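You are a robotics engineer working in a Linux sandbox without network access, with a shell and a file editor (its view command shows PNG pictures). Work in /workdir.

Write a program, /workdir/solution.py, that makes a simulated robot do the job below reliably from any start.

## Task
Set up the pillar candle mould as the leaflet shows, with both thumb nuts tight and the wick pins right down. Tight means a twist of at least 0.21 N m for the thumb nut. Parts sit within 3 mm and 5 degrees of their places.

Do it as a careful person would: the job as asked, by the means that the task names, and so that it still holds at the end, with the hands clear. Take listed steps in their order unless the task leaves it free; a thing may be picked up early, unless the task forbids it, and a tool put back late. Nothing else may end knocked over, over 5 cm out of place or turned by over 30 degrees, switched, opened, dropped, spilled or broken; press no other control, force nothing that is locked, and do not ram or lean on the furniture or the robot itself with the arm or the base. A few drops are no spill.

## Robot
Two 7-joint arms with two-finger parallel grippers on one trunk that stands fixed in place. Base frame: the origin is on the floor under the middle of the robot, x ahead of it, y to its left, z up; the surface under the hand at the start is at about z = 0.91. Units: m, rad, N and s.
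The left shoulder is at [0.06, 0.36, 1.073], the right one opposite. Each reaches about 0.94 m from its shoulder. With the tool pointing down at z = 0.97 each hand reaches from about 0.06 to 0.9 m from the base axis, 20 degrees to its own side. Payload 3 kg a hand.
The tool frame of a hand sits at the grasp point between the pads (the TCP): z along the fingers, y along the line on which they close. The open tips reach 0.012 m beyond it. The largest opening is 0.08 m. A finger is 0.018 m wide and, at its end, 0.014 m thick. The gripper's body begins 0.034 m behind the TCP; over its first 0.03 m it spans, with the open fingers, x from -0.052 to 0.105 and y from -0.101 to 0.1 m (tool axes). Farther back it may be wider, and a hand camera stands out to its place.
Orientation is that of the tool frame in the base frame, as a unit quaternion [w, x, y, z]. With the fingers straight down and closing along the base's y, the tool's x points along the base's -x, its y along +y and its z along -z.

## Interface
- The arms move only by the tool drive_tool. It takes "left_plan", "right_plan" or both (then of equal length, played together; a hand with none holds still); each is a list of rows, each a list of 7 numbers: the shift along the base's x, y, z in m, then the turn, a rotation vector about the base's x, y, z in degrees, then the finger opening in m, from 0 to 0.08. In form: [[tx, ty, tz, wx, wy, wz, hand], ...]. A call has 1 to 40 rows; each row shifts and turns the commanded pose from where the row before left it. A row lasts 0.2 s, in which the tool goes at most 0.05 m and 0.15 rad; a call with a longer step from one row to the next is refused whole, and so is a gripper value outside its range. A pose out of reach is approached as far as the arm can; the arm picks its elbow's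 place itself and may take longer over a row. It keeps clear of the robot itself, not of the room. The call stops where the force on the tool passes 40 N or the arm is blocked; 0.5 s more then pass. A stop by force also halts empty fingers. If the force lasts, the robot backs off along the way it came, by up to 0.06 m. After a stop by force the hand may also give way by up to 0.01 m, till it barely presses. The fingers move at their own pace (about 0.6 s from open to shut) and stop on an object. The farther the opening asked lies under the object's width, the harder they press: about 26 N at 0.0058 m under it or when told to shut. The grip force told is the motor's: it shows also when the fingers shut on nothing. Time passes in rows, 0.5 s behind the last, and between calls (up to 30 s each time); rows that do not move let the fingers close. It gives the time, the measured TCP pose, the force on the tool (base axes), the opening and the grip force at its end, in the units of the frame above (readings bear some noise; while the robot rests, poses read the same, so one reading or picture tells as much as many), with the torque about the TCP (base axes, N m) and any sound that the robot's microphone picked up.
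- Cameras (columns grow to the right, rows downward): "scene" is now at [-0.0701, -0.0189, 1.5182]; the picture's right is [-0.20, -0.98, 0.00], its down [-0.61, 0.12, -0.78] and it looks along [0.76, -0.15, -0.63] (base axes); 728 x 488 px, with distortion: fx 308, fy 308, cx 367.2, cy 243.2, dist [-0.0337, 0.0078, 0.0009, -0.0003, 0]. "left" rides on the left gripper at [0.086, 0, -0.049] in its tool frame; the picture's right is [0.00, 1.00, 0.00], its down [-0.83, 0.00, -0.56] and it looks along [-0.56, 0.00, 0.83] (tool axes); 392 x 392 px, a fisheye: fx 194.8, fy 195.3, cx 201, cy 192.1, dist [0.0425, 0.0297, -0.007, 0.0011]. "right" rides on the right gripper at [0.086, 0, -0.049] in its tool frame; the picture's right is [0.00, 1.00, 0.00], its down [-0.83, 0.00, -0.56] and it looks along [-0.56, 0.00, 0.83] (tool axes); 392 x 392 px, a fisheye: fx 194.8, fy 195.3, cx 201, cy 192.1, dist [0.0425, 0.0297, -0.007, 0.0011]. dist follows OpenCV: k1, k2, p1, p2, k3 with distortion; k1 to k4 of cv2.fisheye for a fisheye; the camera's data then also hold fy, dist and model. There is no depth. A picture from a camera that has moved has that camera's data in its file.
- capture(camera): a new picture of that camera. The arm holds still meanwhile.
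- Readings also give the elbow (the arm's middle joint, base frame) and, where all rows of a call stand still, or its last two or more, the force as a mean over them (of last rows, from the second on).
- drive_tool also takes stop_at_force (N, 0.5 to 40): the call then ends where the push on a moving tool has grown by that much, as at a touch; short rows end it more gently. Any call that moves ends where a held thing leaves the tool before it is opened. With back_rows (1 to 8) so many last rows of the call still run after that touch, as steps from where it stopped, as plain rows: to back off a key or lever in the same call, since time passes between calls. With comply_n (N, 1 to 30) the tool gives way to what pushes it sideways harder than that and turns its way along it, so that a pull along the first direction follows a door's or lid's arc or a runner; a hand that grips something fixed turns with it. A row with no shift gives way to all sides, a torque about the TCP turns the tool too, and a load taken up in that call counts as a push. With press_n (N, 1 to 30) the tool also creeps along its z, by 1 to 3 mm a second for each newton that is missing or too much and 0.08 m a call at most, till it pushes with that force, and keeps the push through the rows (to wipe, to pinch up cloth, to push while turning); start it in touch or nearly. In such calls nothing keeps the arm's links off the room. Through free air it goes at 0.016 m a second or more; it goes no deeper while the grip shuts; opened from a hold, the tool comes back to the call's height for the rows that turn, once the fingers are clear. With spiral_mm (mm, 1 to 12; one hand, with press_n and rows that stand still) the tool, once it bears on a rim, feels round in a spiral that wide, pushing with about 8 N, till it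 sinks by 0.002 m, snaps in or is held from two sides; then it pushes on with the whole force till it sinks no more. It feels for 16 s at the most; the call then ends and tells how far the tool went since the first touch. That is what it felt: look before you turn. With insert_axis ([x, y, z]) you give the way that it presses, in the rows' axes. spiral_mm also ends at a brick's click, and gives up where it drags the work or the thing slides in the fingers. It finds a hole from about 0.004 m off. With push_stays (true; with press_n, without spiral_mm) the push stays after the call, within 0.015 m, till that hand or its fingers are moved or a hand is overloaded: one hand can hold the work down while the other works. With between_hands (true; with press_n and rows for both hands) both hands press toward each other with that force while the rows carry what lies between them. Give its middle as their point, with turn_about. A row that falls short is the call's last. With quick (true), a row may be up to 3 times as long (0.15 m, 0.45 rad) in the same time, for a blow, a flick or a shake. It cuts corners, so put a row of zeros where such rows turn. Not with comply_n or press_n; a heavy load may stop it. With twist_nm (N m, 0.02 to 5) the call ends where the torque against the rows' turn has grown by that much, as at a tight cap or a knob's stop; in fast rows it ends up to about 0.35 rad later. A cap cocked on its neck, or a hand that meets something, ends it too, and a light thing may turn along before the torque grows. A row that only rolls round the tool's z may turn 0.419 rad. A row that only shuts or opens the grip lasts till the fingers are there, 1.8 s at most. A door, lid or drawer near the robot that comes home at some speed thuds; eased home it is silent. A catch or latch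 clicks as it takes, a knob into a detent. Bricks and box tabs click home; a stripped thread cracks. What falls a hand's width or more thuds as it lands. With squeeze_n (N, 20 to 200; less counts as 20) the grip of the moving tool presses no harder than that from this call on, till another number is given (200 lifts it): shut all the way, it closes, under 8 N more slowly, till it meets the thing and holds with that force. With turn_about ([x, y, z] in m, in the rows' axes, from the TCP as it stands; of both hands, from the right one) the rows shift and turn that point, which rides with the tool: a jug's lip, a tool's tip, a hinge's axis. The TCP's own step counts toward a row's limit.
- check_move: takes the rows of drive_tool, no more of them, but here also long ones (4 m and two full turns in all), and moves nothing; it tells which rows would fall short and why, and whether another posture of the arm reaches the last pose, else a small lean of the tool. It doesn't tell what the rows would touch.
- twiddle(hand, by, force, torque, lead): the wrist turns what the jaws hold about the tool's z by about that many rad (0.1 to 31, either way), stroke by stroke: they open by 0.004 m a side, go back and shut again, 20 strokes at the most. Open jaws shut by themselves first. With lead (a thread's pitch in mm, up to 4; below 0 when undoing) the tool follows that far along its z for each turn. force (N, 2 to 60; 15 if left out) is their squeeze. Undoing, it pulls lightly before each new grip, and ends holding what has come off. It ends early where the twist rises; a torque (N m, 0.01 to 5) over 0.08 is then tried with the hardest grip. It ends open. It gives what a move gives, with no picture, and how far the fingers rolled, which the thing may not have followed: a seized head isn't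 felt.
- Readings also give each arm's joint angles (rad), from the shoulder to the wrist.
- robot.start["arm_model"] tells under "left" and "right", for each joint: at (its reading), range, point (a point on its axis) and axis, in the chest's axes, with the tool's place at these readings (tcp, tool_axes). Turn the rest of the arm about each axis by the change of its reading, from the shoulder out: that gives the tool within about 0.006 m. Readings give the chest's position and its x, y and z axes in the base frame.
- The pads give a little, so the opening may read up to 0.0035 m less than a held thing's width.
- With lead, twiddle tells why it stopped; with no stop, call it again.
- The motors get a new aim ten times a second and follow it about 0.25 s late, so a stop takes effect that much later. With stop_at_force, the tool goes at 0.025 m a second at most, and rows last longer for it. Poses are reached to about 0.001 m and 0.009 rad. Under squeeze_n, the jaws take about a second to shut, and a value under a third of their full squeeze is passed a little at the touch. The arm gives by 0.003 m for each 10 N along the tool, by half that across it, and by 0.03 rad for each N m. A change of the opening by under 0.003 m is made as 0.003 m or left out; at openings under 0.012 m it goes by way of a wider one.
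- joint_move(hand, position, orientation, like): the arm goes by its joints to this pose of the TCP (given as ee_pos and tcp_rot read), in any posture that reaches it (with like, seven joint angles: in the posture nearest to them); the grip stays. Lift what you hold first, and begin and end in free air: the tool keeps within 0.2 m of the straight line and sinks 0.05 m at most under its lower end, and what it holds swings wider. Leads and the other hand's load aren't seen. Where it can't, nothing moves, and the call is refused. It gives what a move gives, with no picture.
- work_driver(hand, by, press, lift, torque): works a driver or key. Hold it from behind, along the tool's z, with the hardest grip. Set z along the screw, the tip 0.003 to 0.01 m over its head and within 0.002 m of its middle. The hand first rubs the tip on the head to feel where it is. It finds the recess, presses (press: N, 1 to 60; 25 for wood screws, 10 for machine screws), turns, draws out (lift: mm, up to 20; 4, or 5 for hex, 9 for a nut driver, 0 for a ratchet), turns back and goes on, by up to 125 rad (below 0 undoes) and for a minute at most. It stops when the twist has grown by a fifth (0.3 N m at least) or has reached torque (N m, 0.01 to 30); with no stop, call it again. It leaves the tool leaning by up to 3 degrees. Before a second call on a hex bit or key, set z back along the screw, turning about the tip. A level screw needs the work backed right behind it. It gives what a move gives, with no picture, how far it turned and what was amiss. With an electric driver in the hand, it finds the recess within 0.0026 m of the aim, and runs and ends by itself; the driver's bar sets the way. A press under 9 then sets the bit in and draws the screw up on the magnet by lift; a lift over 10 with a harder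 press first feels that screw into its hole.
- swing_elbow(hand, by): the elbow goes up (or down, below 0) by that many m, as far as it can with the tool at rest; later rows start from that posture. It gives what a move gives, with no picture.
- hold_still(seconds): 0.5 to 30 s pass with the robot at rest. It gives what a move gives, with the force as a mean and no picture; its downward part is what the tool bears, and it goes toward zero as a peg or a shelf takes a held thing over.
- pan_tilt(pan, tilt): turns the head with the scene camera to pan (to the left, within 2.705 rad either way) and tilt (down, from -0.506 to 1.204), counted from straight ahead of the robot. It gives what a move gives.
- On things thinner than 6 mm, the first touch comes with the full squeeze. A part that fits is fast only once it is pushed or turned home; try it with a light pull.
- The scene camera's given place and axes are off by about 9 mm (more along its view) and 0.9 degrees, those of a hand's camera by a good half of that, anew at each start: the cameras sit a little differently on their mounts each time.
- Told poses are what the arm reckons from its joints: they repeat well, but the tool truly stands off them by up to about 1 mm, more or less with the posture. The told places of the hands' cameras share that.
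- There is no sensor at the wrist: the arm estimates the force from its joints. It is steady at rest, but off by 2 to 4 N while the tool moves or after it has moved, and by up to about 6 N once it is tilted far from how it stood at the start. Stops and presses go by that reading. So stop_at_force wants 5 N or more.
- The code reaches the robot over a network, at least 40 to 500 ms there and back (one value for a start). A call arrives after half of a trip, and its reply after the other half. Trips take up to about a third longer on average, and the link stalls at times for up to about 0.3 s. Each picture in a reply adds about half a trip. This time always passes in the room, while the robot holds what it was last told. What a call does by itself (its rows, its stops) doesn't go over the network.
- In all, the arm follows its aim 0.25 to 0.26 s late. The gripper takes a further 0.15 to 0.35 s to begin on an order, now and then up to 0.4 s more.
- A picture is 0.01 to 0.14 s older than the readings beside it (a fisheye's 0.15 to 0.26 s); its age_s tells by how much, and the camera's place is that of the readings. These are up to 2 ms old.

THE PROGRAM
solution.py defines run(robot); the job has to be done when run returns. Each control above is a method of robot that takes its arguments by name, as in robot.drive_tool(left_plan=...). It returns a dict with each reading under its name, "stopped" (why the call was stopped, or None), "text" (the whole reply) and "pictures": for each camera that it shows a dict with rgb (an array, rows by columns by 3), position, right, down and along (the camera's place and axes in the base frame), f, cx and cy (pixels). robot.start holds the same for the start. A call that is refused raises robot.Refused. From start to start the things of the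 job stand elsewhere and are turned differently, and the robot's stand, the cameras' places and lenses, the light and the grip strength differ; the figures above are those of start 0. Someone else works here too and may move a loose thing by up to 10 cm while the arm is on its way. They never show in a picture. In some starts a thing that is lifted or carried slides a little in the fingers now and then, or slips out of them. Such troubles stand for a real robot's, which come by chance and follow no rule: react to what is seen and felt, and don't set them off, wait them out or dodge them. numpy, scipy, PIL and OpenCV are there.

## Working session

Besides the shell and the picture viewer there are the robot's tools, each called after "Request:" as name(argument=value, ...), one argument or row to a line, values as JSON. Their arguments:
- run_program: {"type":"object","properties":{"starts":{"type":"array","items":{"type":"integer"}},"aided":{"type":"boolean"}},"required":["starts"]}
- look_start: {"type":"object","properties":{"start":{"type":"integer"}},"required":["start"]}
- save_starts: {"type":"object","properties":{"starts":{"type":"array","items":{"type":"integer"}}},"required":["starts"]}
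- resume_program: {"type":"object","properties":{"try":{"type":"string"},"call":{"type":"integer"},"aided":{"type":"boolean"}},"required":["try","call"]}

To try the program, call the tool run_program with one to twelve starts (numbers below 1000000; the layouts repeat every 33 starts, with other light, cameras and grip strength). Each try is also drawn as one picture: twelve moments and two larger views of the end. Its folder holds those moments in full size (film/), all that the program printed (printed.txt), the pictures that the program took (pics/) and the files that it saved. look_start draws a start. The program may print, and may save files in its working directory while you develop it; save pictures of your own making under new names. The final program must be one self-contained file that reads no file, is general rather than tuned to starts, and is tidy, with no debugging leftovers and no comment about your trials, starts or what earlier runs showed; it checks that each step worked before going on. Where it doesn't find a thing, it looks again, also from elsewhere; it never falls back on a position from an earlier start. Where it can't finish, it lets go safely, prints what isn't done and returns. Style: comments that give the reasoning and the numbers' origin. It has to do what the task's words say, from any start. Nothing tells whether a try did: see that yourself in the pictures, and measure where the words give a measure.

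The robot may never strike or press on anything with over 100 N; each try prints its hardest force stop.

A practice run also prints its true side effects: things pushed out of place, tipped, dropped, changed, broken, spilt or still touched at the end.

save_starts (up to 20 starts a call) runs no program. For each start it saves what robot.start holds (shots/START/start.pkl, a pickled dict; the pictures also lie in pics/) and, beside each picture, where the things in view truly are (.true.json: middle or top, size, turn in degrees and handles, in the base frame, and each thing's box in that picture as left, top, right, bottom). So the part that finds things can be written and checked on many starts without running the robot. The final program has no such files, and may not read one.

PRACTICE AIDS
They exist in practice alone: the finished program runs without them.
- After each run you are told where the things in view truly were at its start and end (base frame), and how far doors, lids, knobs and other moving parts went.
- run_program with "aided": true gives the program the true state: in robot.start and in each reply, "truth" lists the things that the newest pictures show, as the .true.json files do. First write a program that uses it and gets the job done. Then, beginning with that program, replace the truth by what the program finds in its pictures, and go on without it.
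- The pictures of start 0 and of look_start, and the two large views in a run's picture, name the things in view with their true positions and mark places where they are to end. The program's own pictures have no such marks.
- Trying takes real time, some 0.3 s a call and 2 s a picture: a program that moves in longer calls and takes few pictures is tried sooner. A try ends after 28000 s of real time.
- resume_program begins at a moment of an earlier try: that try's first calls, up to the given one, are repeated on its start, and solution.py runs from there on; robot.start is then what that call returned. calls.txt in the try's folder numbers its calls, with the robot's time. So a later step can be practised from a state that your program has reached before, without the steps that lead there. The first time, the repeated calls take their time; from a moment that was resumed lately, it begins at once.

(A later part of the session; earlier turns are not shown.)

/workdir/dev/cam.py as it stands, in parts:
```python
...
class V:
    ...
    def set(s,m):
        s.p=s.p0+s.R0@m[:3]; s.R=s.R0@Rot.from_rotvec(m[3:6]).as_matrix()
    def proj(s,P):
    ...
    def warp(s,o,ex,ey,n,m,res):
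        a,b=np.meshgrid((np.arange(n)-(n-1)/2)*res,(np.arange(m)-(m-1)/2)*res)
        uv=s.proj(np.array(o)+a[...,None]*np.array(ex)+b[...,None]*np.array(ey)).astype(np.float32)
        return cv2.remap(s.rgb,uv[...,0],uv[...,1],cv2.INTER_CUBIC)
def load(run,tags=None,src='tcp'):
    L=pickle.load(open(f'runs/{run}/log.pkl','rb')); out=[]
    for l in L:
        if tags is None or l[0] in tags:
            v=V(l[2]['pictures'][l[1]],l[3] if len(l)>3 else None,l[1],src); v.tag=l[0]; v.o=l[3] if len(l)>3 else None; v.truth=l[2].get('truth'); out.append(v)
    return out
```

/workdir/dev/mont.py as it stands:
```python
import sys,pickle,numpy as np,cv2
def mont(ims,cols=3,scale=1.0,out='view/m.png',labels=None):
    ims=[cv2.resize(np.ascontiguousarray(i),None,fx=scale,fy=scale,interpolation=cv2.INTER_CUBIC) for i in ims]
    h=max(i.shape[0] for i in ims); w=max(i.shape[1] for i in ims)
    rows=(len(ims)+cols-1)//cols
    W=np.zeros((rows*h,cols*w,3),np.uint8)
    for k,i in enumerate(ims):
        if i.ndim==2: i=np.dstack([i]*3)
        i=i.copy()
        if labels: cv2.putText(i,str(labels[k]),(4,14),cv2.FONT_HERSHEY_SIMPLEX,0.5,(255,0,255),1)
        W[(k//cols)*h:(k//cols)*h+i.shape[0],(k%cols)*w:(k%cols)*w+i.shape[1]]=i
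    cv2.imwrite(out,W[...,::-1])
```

View /workdir/view/a.png

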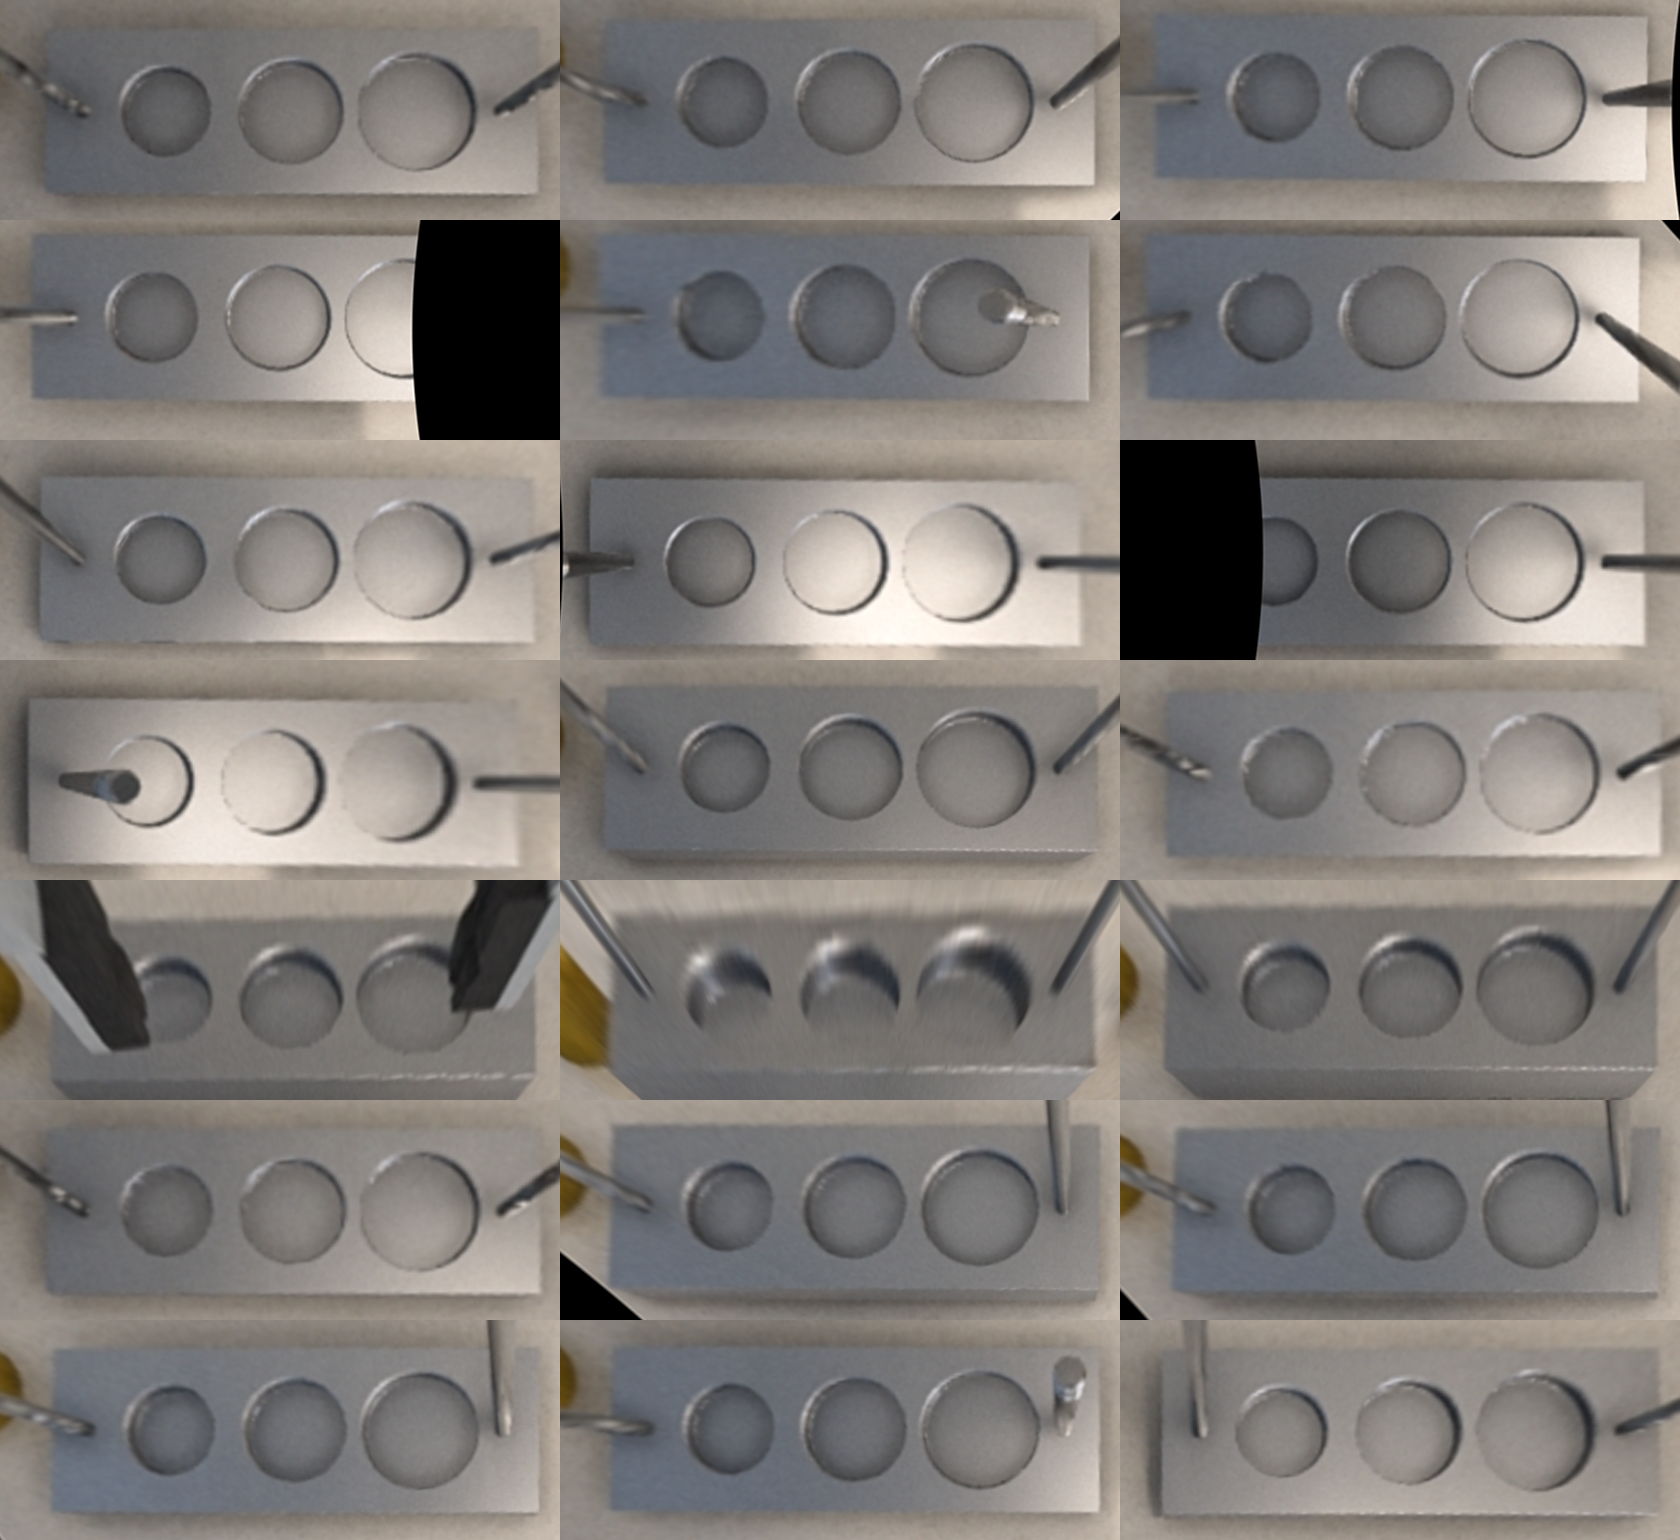

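```bash
cd /workdir; cat > dev/ba2.py <<'E'
import sys; sys.path.insert(0,'dev')
from cam import *
from mont import mont
src=sys.argv[1]
Vs=load('004_start0',['plate'],src)+load('005_start0',['side','stud','bar'],src)
P=dict(m0=0,m1=0,m2=0,m3=0,m4=0,m5=0,zt=0.91,px=0.707,py=-0.177,pa=np.radians(-96),ph=0.016,pl=0.25,pw=0.084,
 c0=-0.064,c1=0,c2=0.064,r0=0.023,r1=0.0265,r2=0.03,bx=0.499,by=-0.267,ba=np.radians(-90),bl=0.24,bw=0.02,bh=0.012,
 n0x=0.605,n0y=-0.255,n1x=0.578,n1y=-0.441,nr=0.0148,nh=0.015,cx=0.509,cy=-0.082,cr=0.029,ch=0.012,sr=0.0225,sh=0.024,sr2=0.025,sh2=0.021)
def frame(x,y,z,a): return np.array([x,y,z]),np.array([[np.cos(a),-np.sin(a),0],[np.sin(a),np.cos(a),0],[0,0,1]])
def line(a,b,n):
    t=(np.arange(n)+.5)[:,None]/n; a=np.array(a,float);b=np.array(b,float); return a+(b-a)*t,np.tile((b-a)/np.linalg.norm(b-a),(n,1))
def circ(c,r,n):
    t=np.arange(n)*2*np.pi/n; return np.array(c)+r*np.stack([np.cos(t),np.sin(t),0*t],1),np.stack([-np.sin(t),np.cos(t),0*t],1)
def box(o,R,l,w,h,cam,kind,nl,nw):
    out=[]; c=R.T@(cam-o)
    cs=[(-l/2,-w/2),(l/2,-w/2),(l/2,w/2),(-l/2,w/2)]
    for i in range(4):
        a,b=cs[i],cs[(i+1)%4]; n=np.array([b[1]-a[1],a[0]-b[0]]); n/=np.linalg.norm(n)
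        facing=(c[:2]-a)@n>0
        z=0 if facing else h
        p,t=line([*a,z],[*b,z],nl if i%2==0 else nw)
        out.append((o+p@R.T,t@R.T,kind if not(facing and kind=='plate') else 'skip'))
    return out
def curves(P,cam):
    out=[]
    o,R=frame(P['px'],P['py'],P['zt'],P['pa'])
    out+=box(o,R,P['pl'],P['pw'],P['ph'],cam,'plate',30,10)
    for i in range(3):
        p,t=circ(o+R@[P[f'c{i}'],0,P['ph']],P[f'r{i}'],36); out.append((p,t,'pocket'))
    o,R=frame(P['bx'],P['by'],P['zt'],P['ba'])
    out+=box(o,R,P['bl'],P['bw'],P['bh'],cam,'bar',30,6)
    for i in range(2):
        for z in(0,1):
            p,t=circ([P[f'n{i}x'],P[f'n{i}y'],P['zt']+z*P['nh']],P['nr'],24); out.append((p,t,'nut%d'%z))
    for k,(r,z) in enumerate([(P['cr'],0),(P['cr'],P['ch']),(P['sr'],P['sh'])]):
        p,t=circ([P['cx'],P['cy'],P['zt']+z],r,48); out.append((p,t,'cone%d'%k))
    return out
def inside_cone(P,cam,pts):
    d=pts-cam; hit=np.zeros(len(pts),bool)
    for z in np.linspace(0,P['sh'],25):
        r=np.interp(z,[0,P['ch'],P['ch']+1e-6,P['sh2'],P['sh']],[P['cr'],P['cr'],P['sr2'],P['sr2'],P['sr']])
        q=cam+d*((P['zt']+z-cam[2])/d[:,2])[:,None]
        hit|=np.hypot(q[:,0]-P['cx'],q[:,1]-P['cy'])<r-0.0001
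    return hit
def valid(uv):
    u,v=uv[:,0],uv[:,1]
    return (np.hypot(u-201,v-192)<203)&(u>5)&(u<386)&(v>5)&((v<240)|((v<325)&(u>135)&(u<255)))
def match(P,rng):
    M=[]
    m=np.array([P[f'm{i}'] for i in range(6)])
    for v in Vs:
        v.set(m); cam=v.p.copy(); cs=curves(P,cam)
        if not hasattr(v,'f32'): v.f32=cv2.GaussianBlur(v.rgb.astype(np.float32),(0,0),0.5)
        pts=np.vstack([c[0] for c in cs]); tan=np.vstack([c[1] for c in cs]); kind=np.concatenate([[c[2]]*len(c[0]) for c in cs])
        out3=np.cross(tan,[0,0,1]); facing=((cam-pts)*out3).sum(1)>0
        uv=v.proj(pts); t2=v.proj(pts+tan*1e-4)-uv; n=np.stack([t2[:,1],-t2[:,0]],1); n/=np.linalg.norm(n,axis=1)[:,None]
        n*=np.sign(((v.proj(pts+out3*1e-4)-uv)*n).sum(1))[:,None]
        ok=valid(uv)&(kind!='skip')&(np.linalg.norm(pts-cam,axis=1)<0.3)
        ok&=~((kind=='nut0')&~facing)&~((kind=='nut1')&facing)
        isc=np.char.startswith(kind,'cone'); ok&=~(isc&inside_cone(P,cam,pts))
        s=np.arange(-rng-1,rng+1.01,0.25)
        q=(uv[:,None]+s[None,:,None]*n[:,None]).astype(np.float32)
        pr=cv2.remap(v.f32,q[...,0],q[...,1],cv2.INTER_CUBIC)
        d=pr[:,4:]-pr[:,:-4]; s2=s[2:-2]
        sc=np.linalg.norm(d,axis=2)
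        for k,w in(('bar',[-.5,1,-.5]),('nut',[.6,.4,-1]),('cone',[-.6,-.4,1])):
            sel=np.char.startswith(kind,k); sc[sel]=-(d[sel]@w)
        pk=kind=='pocket'
        # outermost strong edge of the rim
        j=sc.argmax(1)
        if rng<3:
            for i in np.where(pk)[0]:
                a=sc[i]; c=np.where((a[1:-1]>=a[:-2])&(a[1:-1]>=a[2:])&(a[1:-1]>0.45*a.max()))[0]+1
                if len(c): j[i]=c[-1]
        ok&=(j>0)&(j<len(s2)-1); j=np.clip(j,1,len(s2)-2); ii=np.arange(len(j))
        a,b,c=sc[ii,j-1],sc[ii,j],sc[ii,j+1]; off=s2[j]+0.25*0.5*(a-c)/(a-2*b+c-1e-9); ok&=b>8
        M.append((cam,ok,(uv+off[:,None]*n)[ok],n[ok],kind[ok]))
    return M
def resid(P,M):
    m=np.array([P[f'm{i}'] for i in range(6)]); R=[]
    for v,(cam,ok,uv,n,kind) in zip(Vs,M):
        v.set(m); pts=np.vstack([c[0] for c in curves(P,cam)])[ok]
        R.append(((v.proj(pts)-uv)*n).sum(1))
    return R
def solve(P,free,rng):
    M=match(P,rng); x0=np.array([P[k] for k in free])
    def f(x): return np.concatenate(resid({**P,**dict(zip(free,x))},M))
    r=least_squares(f,x0,loss='cauchy',f_scale=max(0.3,rng/5),x_scale=1e-3,max_nfev=6)
    P.update(zip(free,r.x)); print(rng,len(r.fun),np.median(abs(r.fun)),np.array([P[f'm{i}'] for i in range(6)])*1000,flush=True); return M
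import os
ms=[f'm{i}' for i in range(6)]; pose=['zt','px','py','pa','bx','by','ba','n0x','n0y','n1x','n1y','cx','cy']
if os.path.exists('dev/P0.pkl'): P.update(pickle.load(open('dev/P0.pkl','rb')))
else:
    for rng in (12,8,6,4,3): solve(P,ms+pose,rng)
for rng in (2.5,2,2): M=solve(P,[k for k in P if k not in('sr2','sh2')],rng)
pickle.dump(P,open('dev/P0.pkl','wb'))
print({k:round(float(v)*1000,2) for k,v in P.items()},np.degrees([P['pa'],P['ba']]))
R=resid(P,M)
for k in np.unique(np.concatenate([m[4] for m in M])):
    r=np.concatenate([x[m[4]==k] for x,m in zip(R,M)]); print(k,len(r),np.median(r).round(3),np.median(abs(r)).round(3))
# per view shift
m=np.array([P[f'm{i}'] for i in range(6)])
for v,(cam,ok,uv,n,kind) in zip(Vs,M):
    v.set(m); pts=np.vstack([c[0] for c in curves(P,cam)])[ok]
    if len(pts)<30: continue
    r=least_squares(lambda d:((v.proj(pts+d)-uv)*n).sum(1),np.zeros(3),loss='cauchy',f_scale=0.3,x_scale=1e-3)
    print(v.tag,v.tt,len(pts),(r.x*1000).round(2),np.median(abs(r.fun)).round(2))
E
time python3 dev/ba2.py tcp;
```

```text
12 5540 0.6509085274657698 [  3.3432   0.1582  -4.1179 -11.984   12.4818   2.5593]
8 5585 0.4085434307886188 [ 3.3337  0.9057 -4.2817 -8.4954 12.6218  2.5232]
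6 5559 0.39274294600195153 [ 3.3359  1.0777 -4.3615 -8.0072 12.549   2.5563]
4 5530 0.38021887512036995 [ 3.3181  1.2301 -4.4115 -7.5151 12.5741  2.6327]
3 5486 0.3727053571465977 [ 3.2948  1.3152 -4.4584 -7.3252 12.6371  2.8115]
2.5 5436 0.3109729459709898 [ 3.2752  0.8571 -4.3567 -9.1051 12.8395  2.3809]
2 5613 0.3130936058439544 [ 3.2648  0.8268 -4.4984 -9.5867 12.9218  2.424 ]
2 5393 0.316786661855287 [ 3.223   0.8716 -4.5087 -9.4078 13.0528  2.5436]
{'m0': 3.22, 'm1': 0.87, 'm2': -4.51, 'm3': -9.41, 'm4': 13.05, 'm5': 2.54, 'zt': 913.01, 'px': 707.09, 'py': -176.26, 'pa': -1675.36, 'ph': 14.68, 'pl': 249.76, 'pw': 83.7, 'c0': -63.88, 'c1': 0.04, 'c2': 63.91, 'r0': 23.1, 'r1': 26.73, 'r2': 30.27, 'bx': 499.19, 'by': -267.05, 'ba': -1572.78, 'bl': 240.02, 'bw': 19.97, 'bh': 9.18, 'n0x': 605.04, 'n0y': -254.95, 'n1x': 578.89, 'n1y': -441.9, 'nr': 13.68, 'nh': 13.17, 'cx': 509.23, 'cy': -82.51, 'cr': 29.04, 'ch': 10.13, 'sr': -1375.67, 'sh': 89421.56, 'sr2': 25.0, 'sh2': 21.0} [-95.991  -90.1138]
bar 601 -0.006 0.244
cone0 307 -0.208 0.432
cone1 228 0.102 0.297
nut0 275 0.455 0.527
nut1 323 -0.258 0.49
plate 969 -0.055 0.235
pocket 2690 0.021 0.337
plate [ 0.7267 -0.1761  1.0798] 149 [-0.31 -0.02 -0.55] 0.24
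plate [ 0.7204 -0.1615  1.0805] 176 [-0.24 -0.14 -0.02] 0.28
plate [ 0.7086 -0.1554  1.0804] 189 [-0.11  0.03 -0.07] 0.27
plate [ 0.7157 -0.086   1.08  ] 157 [ 0.26  0.36 -0.1 ] 0.27
plate [ 0.702  -0.2161  1.0801] 172 [ 0.01 -0.76  0.52] 0.31
plate [ 0.6968 -0.1587  1.0803] 202 [ 0.21 -0.02  0.2 ] 0.26
plate [ 0.7207 -0.1906  1.0802] 174 [-0.4   0.11  0.1 ] 0.18
plate [ 0.7043 -0.1963  1.0804] 223 [-0.23  0.03 -0.42] 0.2
plate [ 0.6974 -0.2659  1.08  ] 160 [-0.24 -0.1   0.2 ] 0.2
plate [ 0.7109 -0.1359  1.0803] 159 [ 0.14 -0.02 -0.41] 0.23
plate [ 0.7068 -0.1773  1.0805] 150 [-0.1  -0.11  0.2 ] 0.23
plate [ 0.7258 -0.1767  1.1177] 156 [-0.31 -0.1   1.19] 0.29
plate [ 0.6158 -0.1767  0.9981] 174 [-0.4  -0.02  0.66] 0.32
plate [ 0.6457 -0.1774  0.9981] 140 [ 0.19  0.86 -0.24] 0.48
plate [ 0.6455 -0.1766  1.0584] 166 [ 0.43  0.11 -0.07] 0.3
plate [ 0.7256 -0.1768  1.1579] 94 [-0.26 -0.17  0.78] 0.23
side [ 0.5101 -0.1298  1.0001] 70 [ 0.08 -0.48  0.02] 0.39
side [ 0.5094 -0.0894  1.0004] 48 [ 0.07 -0.31  0.17] 0.3
side [ 0.5096 -0.1294  0.9855] 63 [-0.08 -0.8   0.21] 0.3
side [ 0.5096 -0.0597  1.0007] 49 [-0.03  0.1  -0.05] 0.17
side [ 0.5097 -0.0296  0.9999] 44 [ 0.1   0.66 -0.33] 0.23
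side [ 0.5397 -0.081   1.0001] 98 [-0.22  0.22  0.44] 0.22
side [ 0.5898 -0.0824  0.9997] 155 [ 0.18 -0.15  0.12] 0.24
side [ 0.5797 -0.0301  1.0307] 108 [-0.34 -0.02  0.18] 0.22
side [0.6001 0.0005 1.0503] 97 [ 0.15  0.25 -0.26] 0.19
side [0.6595 0.0375 1.0498] 69 [0.08 0.54 0.21] 0.24
side [0.7    0.0378 1.0705] 59 [-0.43  1.56  1.57] 0.22
stud [ 0.6891 -0.2791  1.0904] 138 [-0.21 -0.32  0.33] 0.25
stud [ 0.6996 -0.2798  1.0705] 145 [-0.07 -0.15  0.2 ] 0.33
stud [ 0.7202 -0.2789  1.0706] 151 [-0.06 -0.01  0.59] 0.28
stud [ 0.7598 -0.2792  1.0904] 161 [-0.13  0.07 -0.2 ] 0.26
stud [ 0.7191 -0.0693  1.0708] 136 [-0.02 -0.22 -0.81] 0.23
stud [ 0.6998 -0.0698  1.101 ] 128 [ 0.28 -0.06 -0.02] 0.27
bar [ 0.5696 -0.2668  1.0005] 211 [0.31 0.05 0.16] 0.34
bar [ 0.5692 -0.2669  1.051 ] 204 [-0.02 -0.12  0.4 ] 0.2
bar [ 0.4994 -0.1998  0.9997] 149 [-0.26 -0.24 -0.26] 0.28
bar [ 0.4998 -0.2695  1.0005] 149 [-0.08 -0.09 -0.08] 0.21
bar [ 0.5302 -0.2391  0.9998] 108 [ 0.1  -0.19 -0.12] 0.39
bar [ 0.5    -0.33    1.0002] 87 [-0.03  0.33  0.37] 0.18
bar [ 0.5    -0.27    1.0001] 125 [ 0.21 -0.23  0.62] 0.24
real	0m20.248s
user	0m24.110s
sys	0m0.124s
```

```bash
cd /workdir; cat > dev/rect.py <<'E'
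import sys; sys.path.insert(0,'dev')
from cam import *
from mont import mont
P=pickle.load(open('dev/P0.pkl','rb')); m=np.array([P[f'm{i}'] for i in range(6)])
A=load('004_start0',['side','plate']); B=load('005_start0',['side','stud','bar'])
for v in A+B: v.set(m)
def side(v,c,w,h,res,ex=None):
    c=np.array(c); d=c-v.p; d[2]=0; d/=np.linalg.norm(d)
    if ex is None: ex=np.array([d[1],-d[0],0])
    n,k=int(w/res),int(h/res)
    im=v.warp(c,ex,[0,0,-1],n,k,res)
    im=np.clip(255*(im/255.)**0.7,0,255).astype(np.uint8)
    for z in np.arange(np.ceil((c[2]-h/2)/0.005)*0.005,c[2]+h/2,0.005):
        y=int(round((k-1)/2-(z-c[2])/res)); cv2.line(im,(0,y),(n,y),(255,0,255),1) if round(z*1000)%10==0 else cv2.line(im,(0,y),(20,y),(255,0,255),1); cv2.putText(im,f'{z*1000:.0f}',(0,y-2),0,0.4,(255,0,0))
    for x in np.arange(-0.05,0.051,0.005):
        u=int(round((n-1)/2+x/res)); cv2.line(im,(u,0),(u,14 if round(x*1000)%10==0 else 7),(255,0,0),1)
    return im
S=[v for v in A if v.tag=='side']; T=[v for v in B if v.tag=='side']; U=[v for v in B if v.tag=='stud']; PL=[v for v in A if v.tag=='plate']
c=[P['cx'],P['cy'],0.922]; r=0.00012
pc=np.array([P['px'],P['py'],0]); ax=np.array([np.cos(P['pa']),np.sin(P['pa']),0])
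ims=[side(T[2],c,0.07,0.06,r),side(T[1],c,0.07,0.06,r),side(S[3],[P['n1x'],P['n1y'],0.92],0.07,0.06,r),
 side(U[0],pc+0.106*ax+[0,0,1.03],0.07,0.06,r),side(U[5],pc-0.106*ax+[0,0,1.03],0.07,0.06,r),side(S[2],pc+0.106*ax+[0,0,1.03],0.07,0.06,r),
 side(S[0],[0.729,-0.445,1.02],0.07,0.06,r),side(PL[13],pc+[-0.042,0,0.92],0.07,0.06,r,ax),side(PL[13],pc+0.106*ax+[0,0,0.93],0.07,0.06,r)]
mont(ims,3,1,'view/a.png')
def top(v,c,w,h,res,a):
    n,k=int(w/res),int(h/res); ex=np.array([np.cos(a),np.sin(a),0]); ey=np.array([np.sin(a),-np.cos(a),0])
    im=v.warp(c,ex,ey,n,k,res)
    for x in np.arange(-0.2,0.201,0.005):
        u=int(round((n-1)/2+x/res)); cv2.line(im,(u,0),(u,k if round(x*1000)%20==0 else 7),(255,0,0),1)
    return im
BB=[v for v in B if v.tag=='bar']
ims=[top(v,[P['bx'],P['by'],0.922],0.25,0.03,0.00014,P['ba']) for v in BB+[T[1],T[2]]]
mont(ims,1,1,'view/b.png')
E
python3 dev/rect.py
```

```text
(no output)
```

View /workdir/view/a.png

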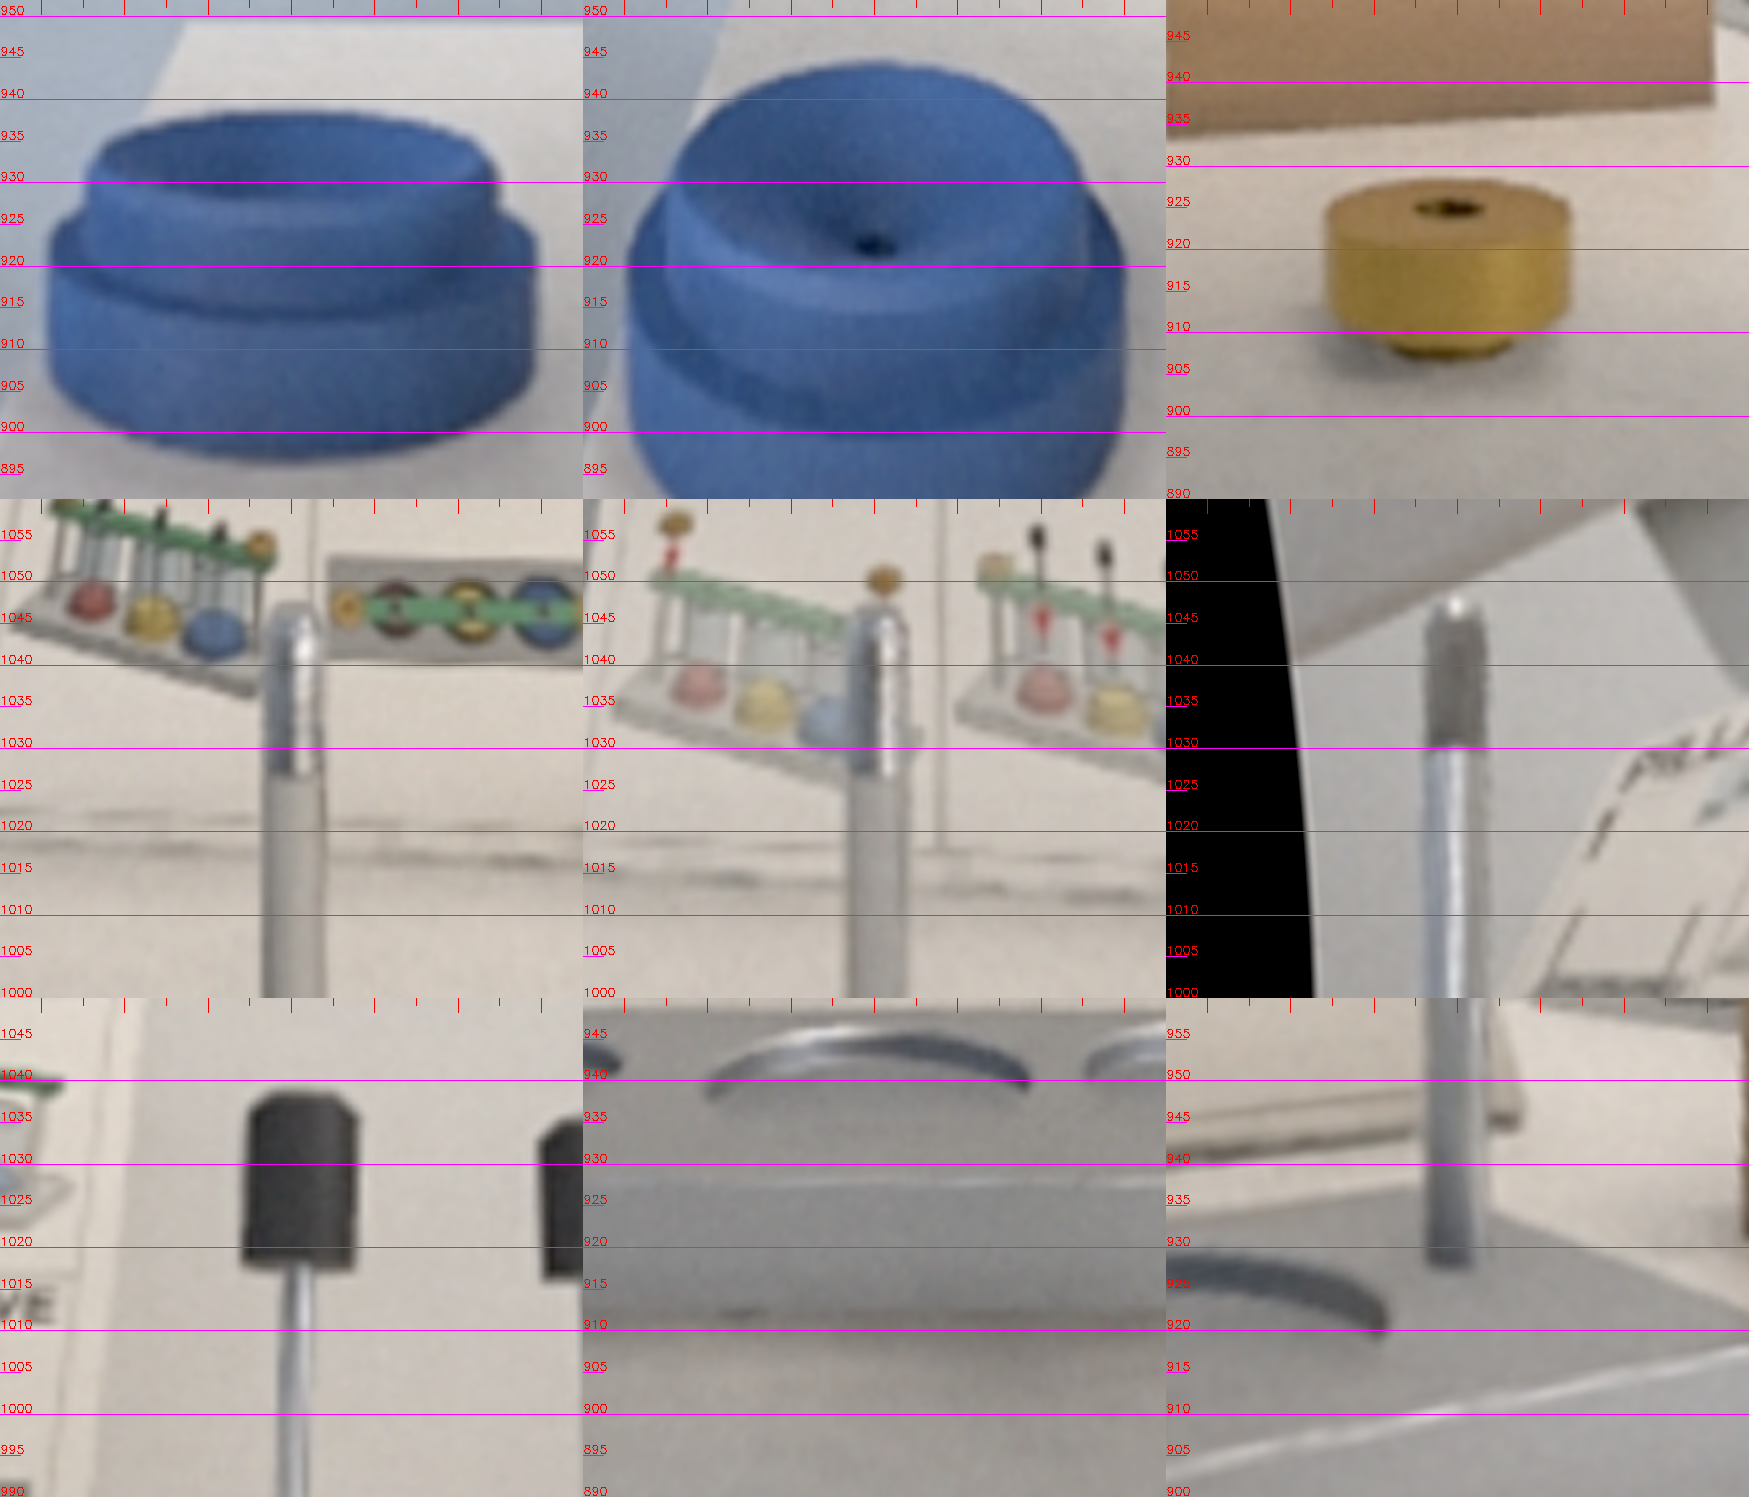

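View /workdir/view/b.png

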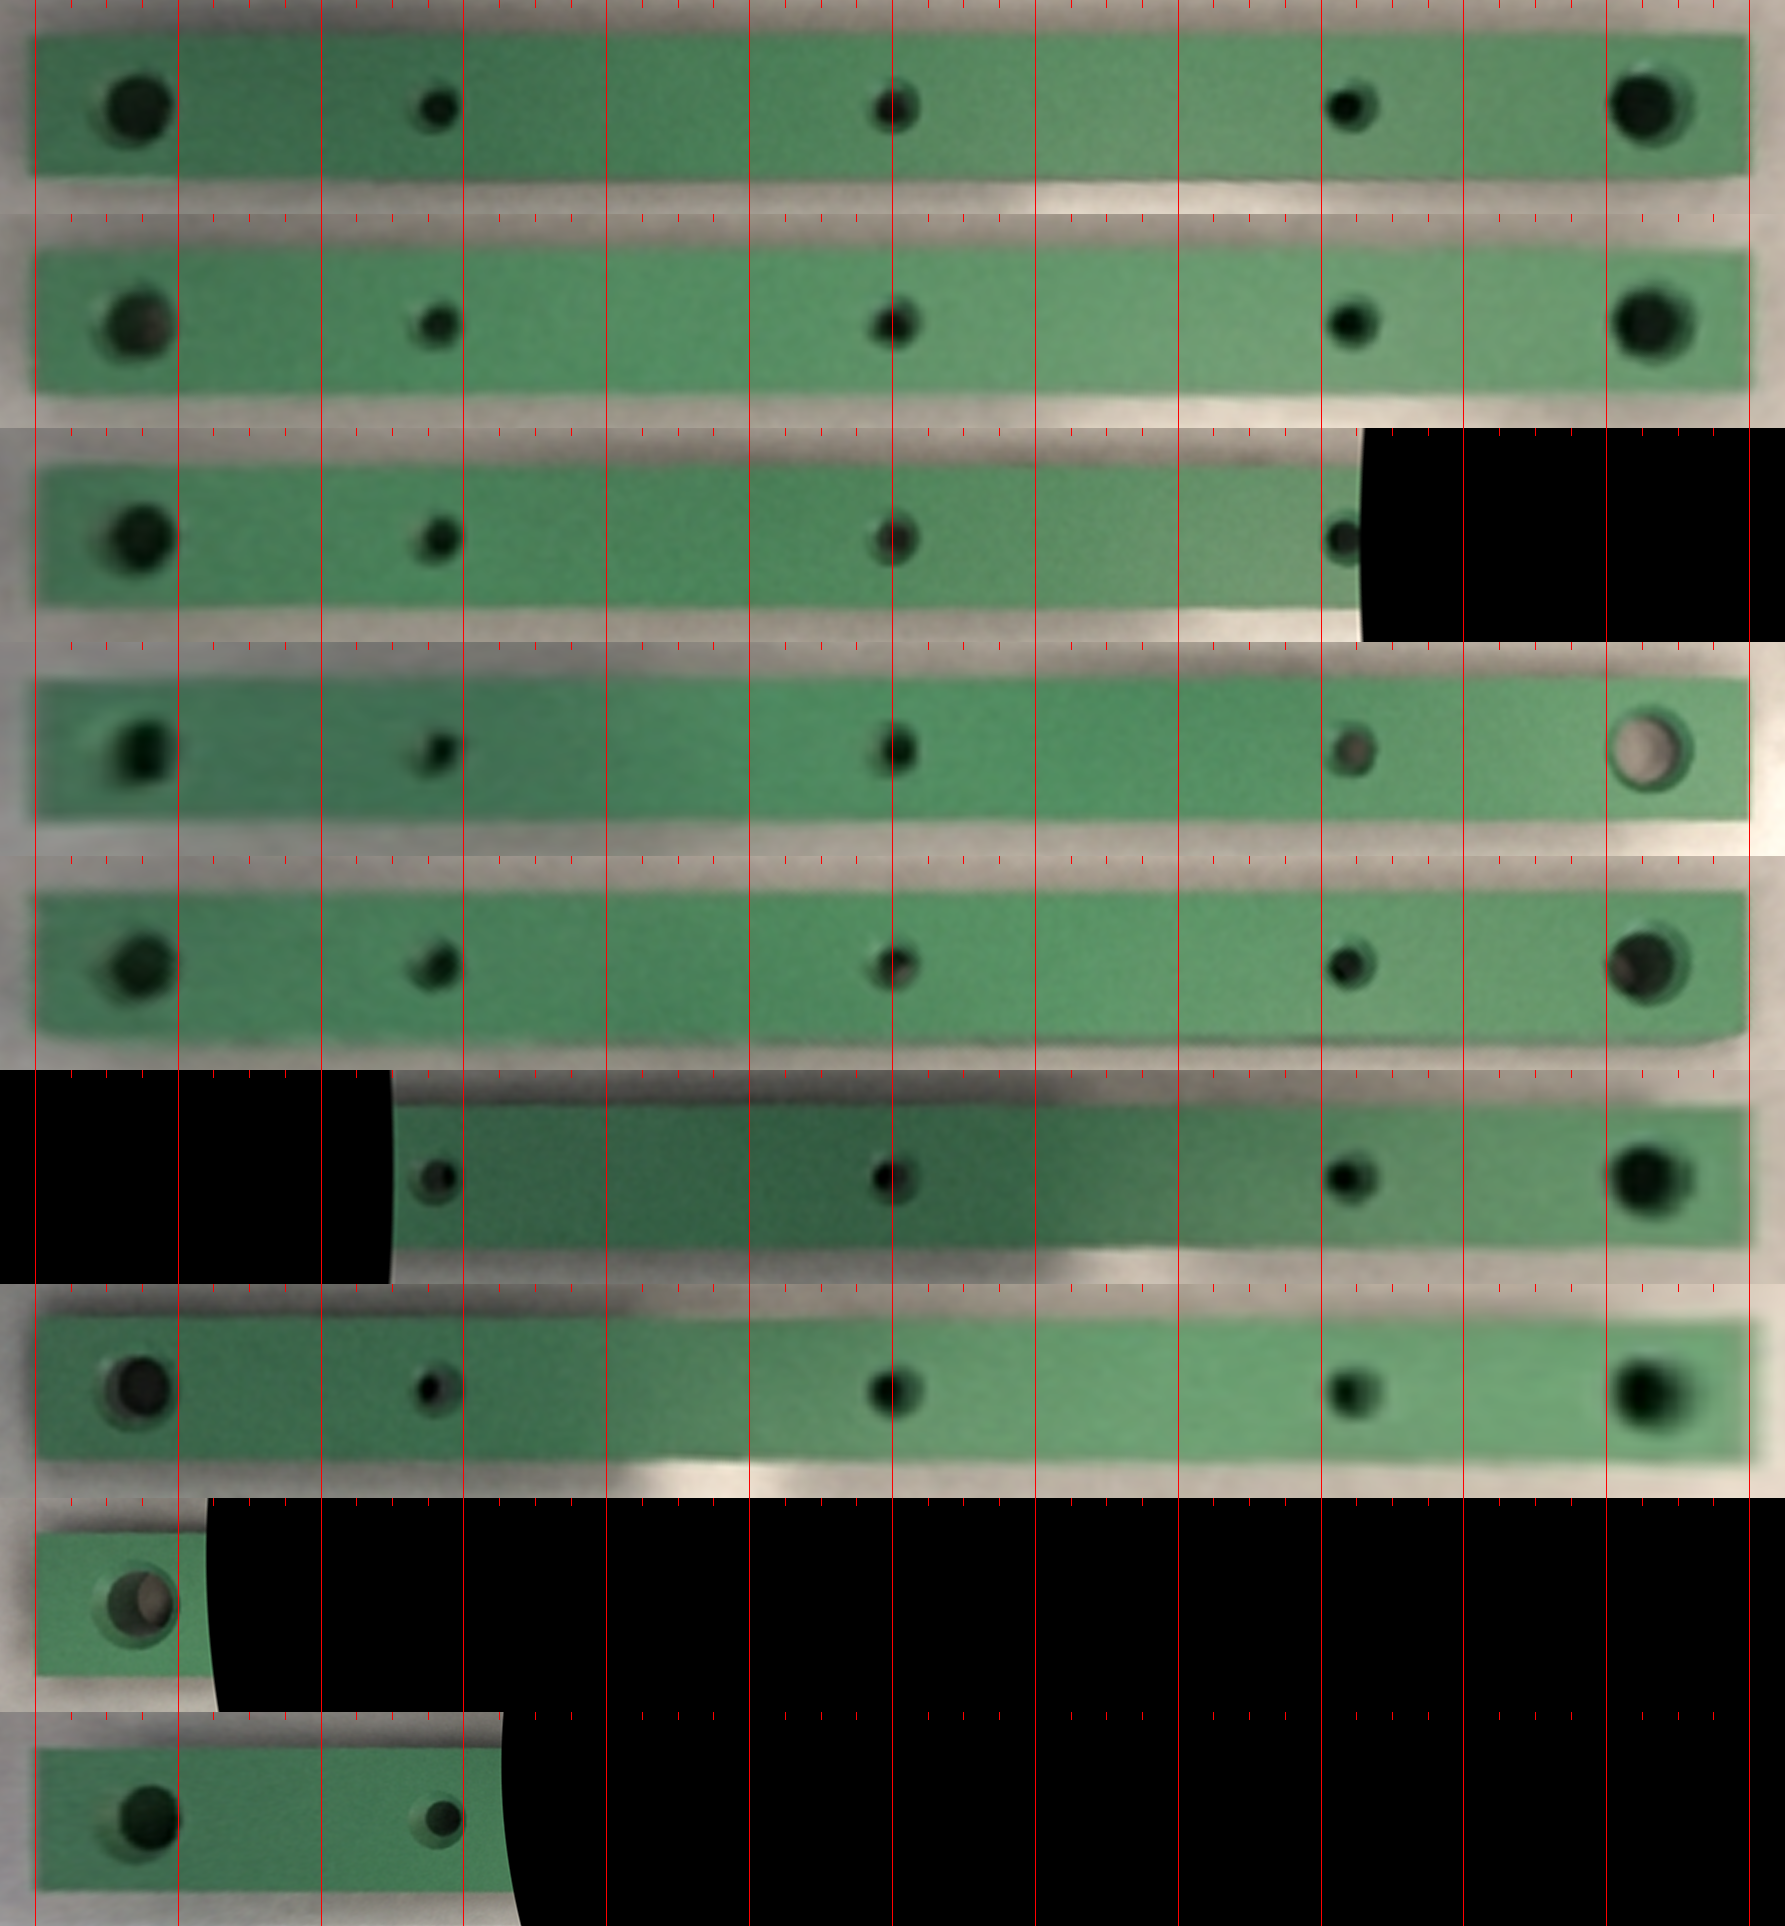

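```bash
cd /workdir; python3 - <<'E'
import re,pickle
s=open('dev/ba2.py').read()
s=s.replace("P['zt']+z*P['nh']],P['nr']","P['zt']+(P['nh'] if z else P['nb'])],P['nr']")
s=s.replace("[(P['cr'],0),(P['cr'],P['ch']),(P['sr'],P['sh'])]","[(P['cr'],P['cb']),(P['cr'],P['ch']),(P['sr'],P['sh']),(P['sr2'],P['sh2'])]")
s=s.replace("for z in np.linspace(0,P['sh'],25):","for z in np.linspace(P['cb'],P['sh'],49):")
s=s.replace("sr2=0.025,sh2=0.021)","sr2=0.025,sh2=0.021,nb=0.004,cb=0.001)")
s=s.replace("for rng in (2.5,2,2): M=solve(P,[k for k in P if k not in('sr2','sh2')],rng)","P.update(zt=0.91,ph=0.018,bh=0.012,nh=0.015,nr=0.0147,ch=0.012,sr=0.023,sh=0.024,sr2=0.0248,sh2=0.021,nb=0.004,cb=0.001)\nfor rng in (3,2.5,2,2,2): M=solve(P,[k for k in P if k not in('sr2','sh2','sh')],rng)")
s=s.replace("pickle.dump(P,open('dev/P0.pkl','wb'))","pickle.dump(P,open(f'dev/P0{src}.pkl','wb'))")
s=s.replace("    print(v.tag,v.tt,len(pts),(r.x*1000).round(2),np.median(abs(r.fun)).round(2))","    SH.append(r.x*1000)\nprint('rms shift',np.sqrt((np.array(SH)**2).mean(0)),np.median(abs(np.array(SH)),0))").replace("# per view shift","SH=[]")
open('dev/ba2.py','w').write(s)
E
python3 dev/ba2.py tcp; python3 dev/ba2.py cam
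```

```text
3 5641 0.3086511478087088 [ 3.3647  0.6395 -4.2683 -9.7099 12.1977  2.3037]
2.5 5615 0.299236534576344 [ 3.3601  0.7654 -4.3223 -9.3364 12.4254  2.1483]
2 5615 0.2902002286934539 [ 3.3361  0.8162 -4.3662 -9.3183 12.5377  2.1645]
2 5608 0.29055036616234164 [ 3.3334  0.8453 -4.3834 -9.2182 12.547   2.2134]
2 5604 0.2926655194686504 [ 3.3531  0.859  -4.3681 -9.1314 12.4378  2.1712]
{'m0': 3.35, 'm1': 0.86, 'm2': -4.37, 'm3': -9.13, 'm4': 12.44, 'm5': 2.17, 'zt': 909.54, 'px': 707.09, 'py': -176.26, 'pa': -1675.31, 'ph': 18.07, 'pl': 249.75, 'pw': 83.69, 'c0': -63.85, 'c1': 0.06, 'c2': 63.91, 'r0': 23.09, 'r1': 26.72, 'r2': 30.26, 'bx': 499.2, 'by': -267.0, 'ba': -1572.43, 'bl': 239.97, 'bw': 19.93, 'bh': 12.62, 'n0x': 605.03, 'n0y': -254.73, 'n1x': 578.14, 'n1y': -440.57, 'nr': 14.26, 'nh': 15.86, 'cx': 509.22, 'cy': -82.3, 'cr': 28.74, 'ch': 14.45, 'sr': 23.51, 'sh': 24.0, 'sr2': 24.8, 'sh2': 21.0, 'nb': 5.59, 'cb': 1.69} [-95.9882 -90.0935]
bar 590 0.012 0.271
cone0 309 0.126 0.284
cone1 251 -0.054 0.296
cone2 169 -0.005 0.19
cone3 19 0.166 0.319
nut0 275 0.207 0.34
nut1 324 -0.079 0.29
plate 973 -0.054 0.239
pocket 2694 0.023 0.339
rms shift [0.2284 0.3661 0.4026] [0.1761 0.1401 0.1593]
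3 5553 1.0795164927840228 [ 3.223   0.8716 -4.5087 -9.4078 13.0528  2.5436]
2.5 5469 0.9638739600777698 [ 3.223   0.8716 -4.5087 -9.4078 13.0528  2.5436]
2 5223 0.9175229743123101 [ 3.223   0.8716 -4.5087 -9.4078 13.0528  2.5436]
2 5223 0.9175229743123101 [ 3.223   0.8716 -4.5087 -9.4078 13.0528  2.5436]
2 5223 0.9175229743123101 [ 3.223   0.8716 -4.5087 -9.4078 13.0528  2.5436]
{'m0': 3.22, 'm1': 0.87, 'm2': -4.51, 'm3': -9.41, 'm4': 13.05, 'm5': 2.54, 'zt': 910.0, 'px': 707.09, 'py': -176.26, 'pa': -1675.36, 'ph': 18.0, 'pl': 249.76, 'pw': 83.7, 'c0': -63.88, 'c1': 0.04, 'c2': 63.91, 'r0': 23.1, 'r1': 26.73, 'r2': 30.27, 'bx': 499.19, 'by': -267.05, 'ba': -1572.78, 'bl': 240.02, 'bw': 19.97, 'bh': 12.0, 'n0x': 605.04, 'n0y': -254.95, 'n1x': 578.89, 'n1y': -441.9, 'nr': 14.7, 'nh': 15.0, 'cx': 509.23, 'cy': -82.51, 'cr': 29.04, 'ch': 12.0, 'sr': 23.0, 'sh': 24.0, 'sr2': 24.8, 'sh2': 21.0, 'nb': 4.0, 'cb': 1.0} [-95.991  -90.1138]
bar 525 0.396 1.1
cone0 269 -0.859 0.94
cone1 209 0.063 1.25
cone2 101 1.593 1.593
cone3 70 0.539 0.97
nut0 267 0.461 0.669
nut1 317 0.896 1.061
plate 966 0.568 0.867
pocket 2499 0.078 0.837
rms shift [1.0406 1.1364 1.9808] [1.0332 1.0714 1.9875]
```

```bash
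cd /workdir; sed -i 's/max_nfev=6/max_nfev=25/' dev/ba2.py; python3 dev/ba2.py cam;  python3 dev/ba2.py tcp | tail -12
```

```text
3 5553 0.31037322064738254 [ 3.2453  0.8369 -4.4054 -9.2415 12.5659  2.6506]
2.5 5621 0.286116772578317 [ 3.2132  0.9077 -4.3323 -8.7044 12.8416  2.6017]
2 5618 0.28132970838202453 [ 3.1816  0.9694 -4.3779 -8.6373 12.9858  2.6777]
2 5617 0.2791587167842793 [ 3.1853  0.9849 -4.3817 -8.5939 12.9827  2.6318]
2 5615 0.28191317679539796 [ 3.1968  1.0352 -4.3888 -8.4578 12.9274  2.6383]
{'m0': 3.2, 'm1': 1.04, 'm2': -4.39, 'm3': -8.46, 'm4': 12.93, 'm5': 2.64, 'zt': 907.82, 'px': 708.19, 'py': -177.52, 'pa': -1675.64, 'ph': 17.82, 'pl': 249.9, 'pw': 83.63, 'c0': -63.84, 'c1': 0.09, 'c2': 63.99, 'r0': 23.12, 'r1': 26.76, 'r2': 30.28, 'bx': 500.13, 'by': -268.17, 'ba': -1573.0, 'bl': 239.08, 'bw': 19.84, 'bh': 12.96, 'n0x': 606.03, 'n0y': -255.98, 'n1x': 578.72, 'n1y': -441.23, 'nr': 14.25, 'nh': 15.76, 'cx': 510.3, 'cy': -83.63, 'cr': 28.77, 'ch': 14.17, 'sr': 23.55, 'sh': 24.0, 'sr2': 24.8, 'sh2': 21.0, 'nb': 5.53, 'cb': 1.85} [-96.007  -90.1262]
bar 599 0.02 0.261
cone0 312 0.102 0.257
cone1 251 -0.05 0.25
cone2 172 0.002 0.177
cone3 20 0.136 0.28
nut0 273 0.217 0.383
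nut1 325 -0.067 0.237
plate 976 -0.034 0.215
pocket 2687 0.031 0.34
rms shift [0.2251 0.3223 0.4516] [0.1433 0.1506 0.1521]
2 5605 0.2960460487847455 [ 3.3402  0.8598 -4.3715 -9.1426 12.505   2.1978]
{'m0': 3.34, 'm1': 0.86, 'm2': -4.37, 'm3': -9.14, 'm4': 12.51, 'm5': 2.2, 'zt': 909.51, 'px': 707.09, 'py': -176.26, 'pa': -1675.28, 'ph': 18.09, 'pl': 249.73, 'pw': 83.68, 'c0': -63.84, 'c1': 0.06, 'c2': 63.9, 'r0': 23.08, 'r1': 26.71, 'r2': 30.26, 'bx': 499.2, 'by': -267.01, 'ba': -1572.51, 'bl': 239.97, 'bw': 19.92, 'bh': 12.65, 'n0x': 605.02, 'n0y': -254.76, 'n1x': 578.14, 'n1y': -440.61, 'nr': 14.27, 'nh': 15.87, 'cx': 509.21, 'cy': -82.3, 'cr': 28.74, 'ch': 14.47, 'sr': 23.55, 'sh': 24.0, 'sr2': 24.8, 'sh2': 21.0, 'nb': 5.59, 'cb': 1.73} [-95.9865 -90.0983]
bar 594 0.018 0.271
cone0 308 0.119 0.289
cone1 251 -0.046 0.305
cone2 169 -0.005 0.19
cone3 19 0.2 0.308
nut0 275 0.22 0.347
nut1 324 -0.082 0.289
plate 972 -0.051 0.241
pocket 2693 0.021 0.341
rms shift [0.228  0.3832 0.4171] [0.1783 0.134  0.163 ]
```

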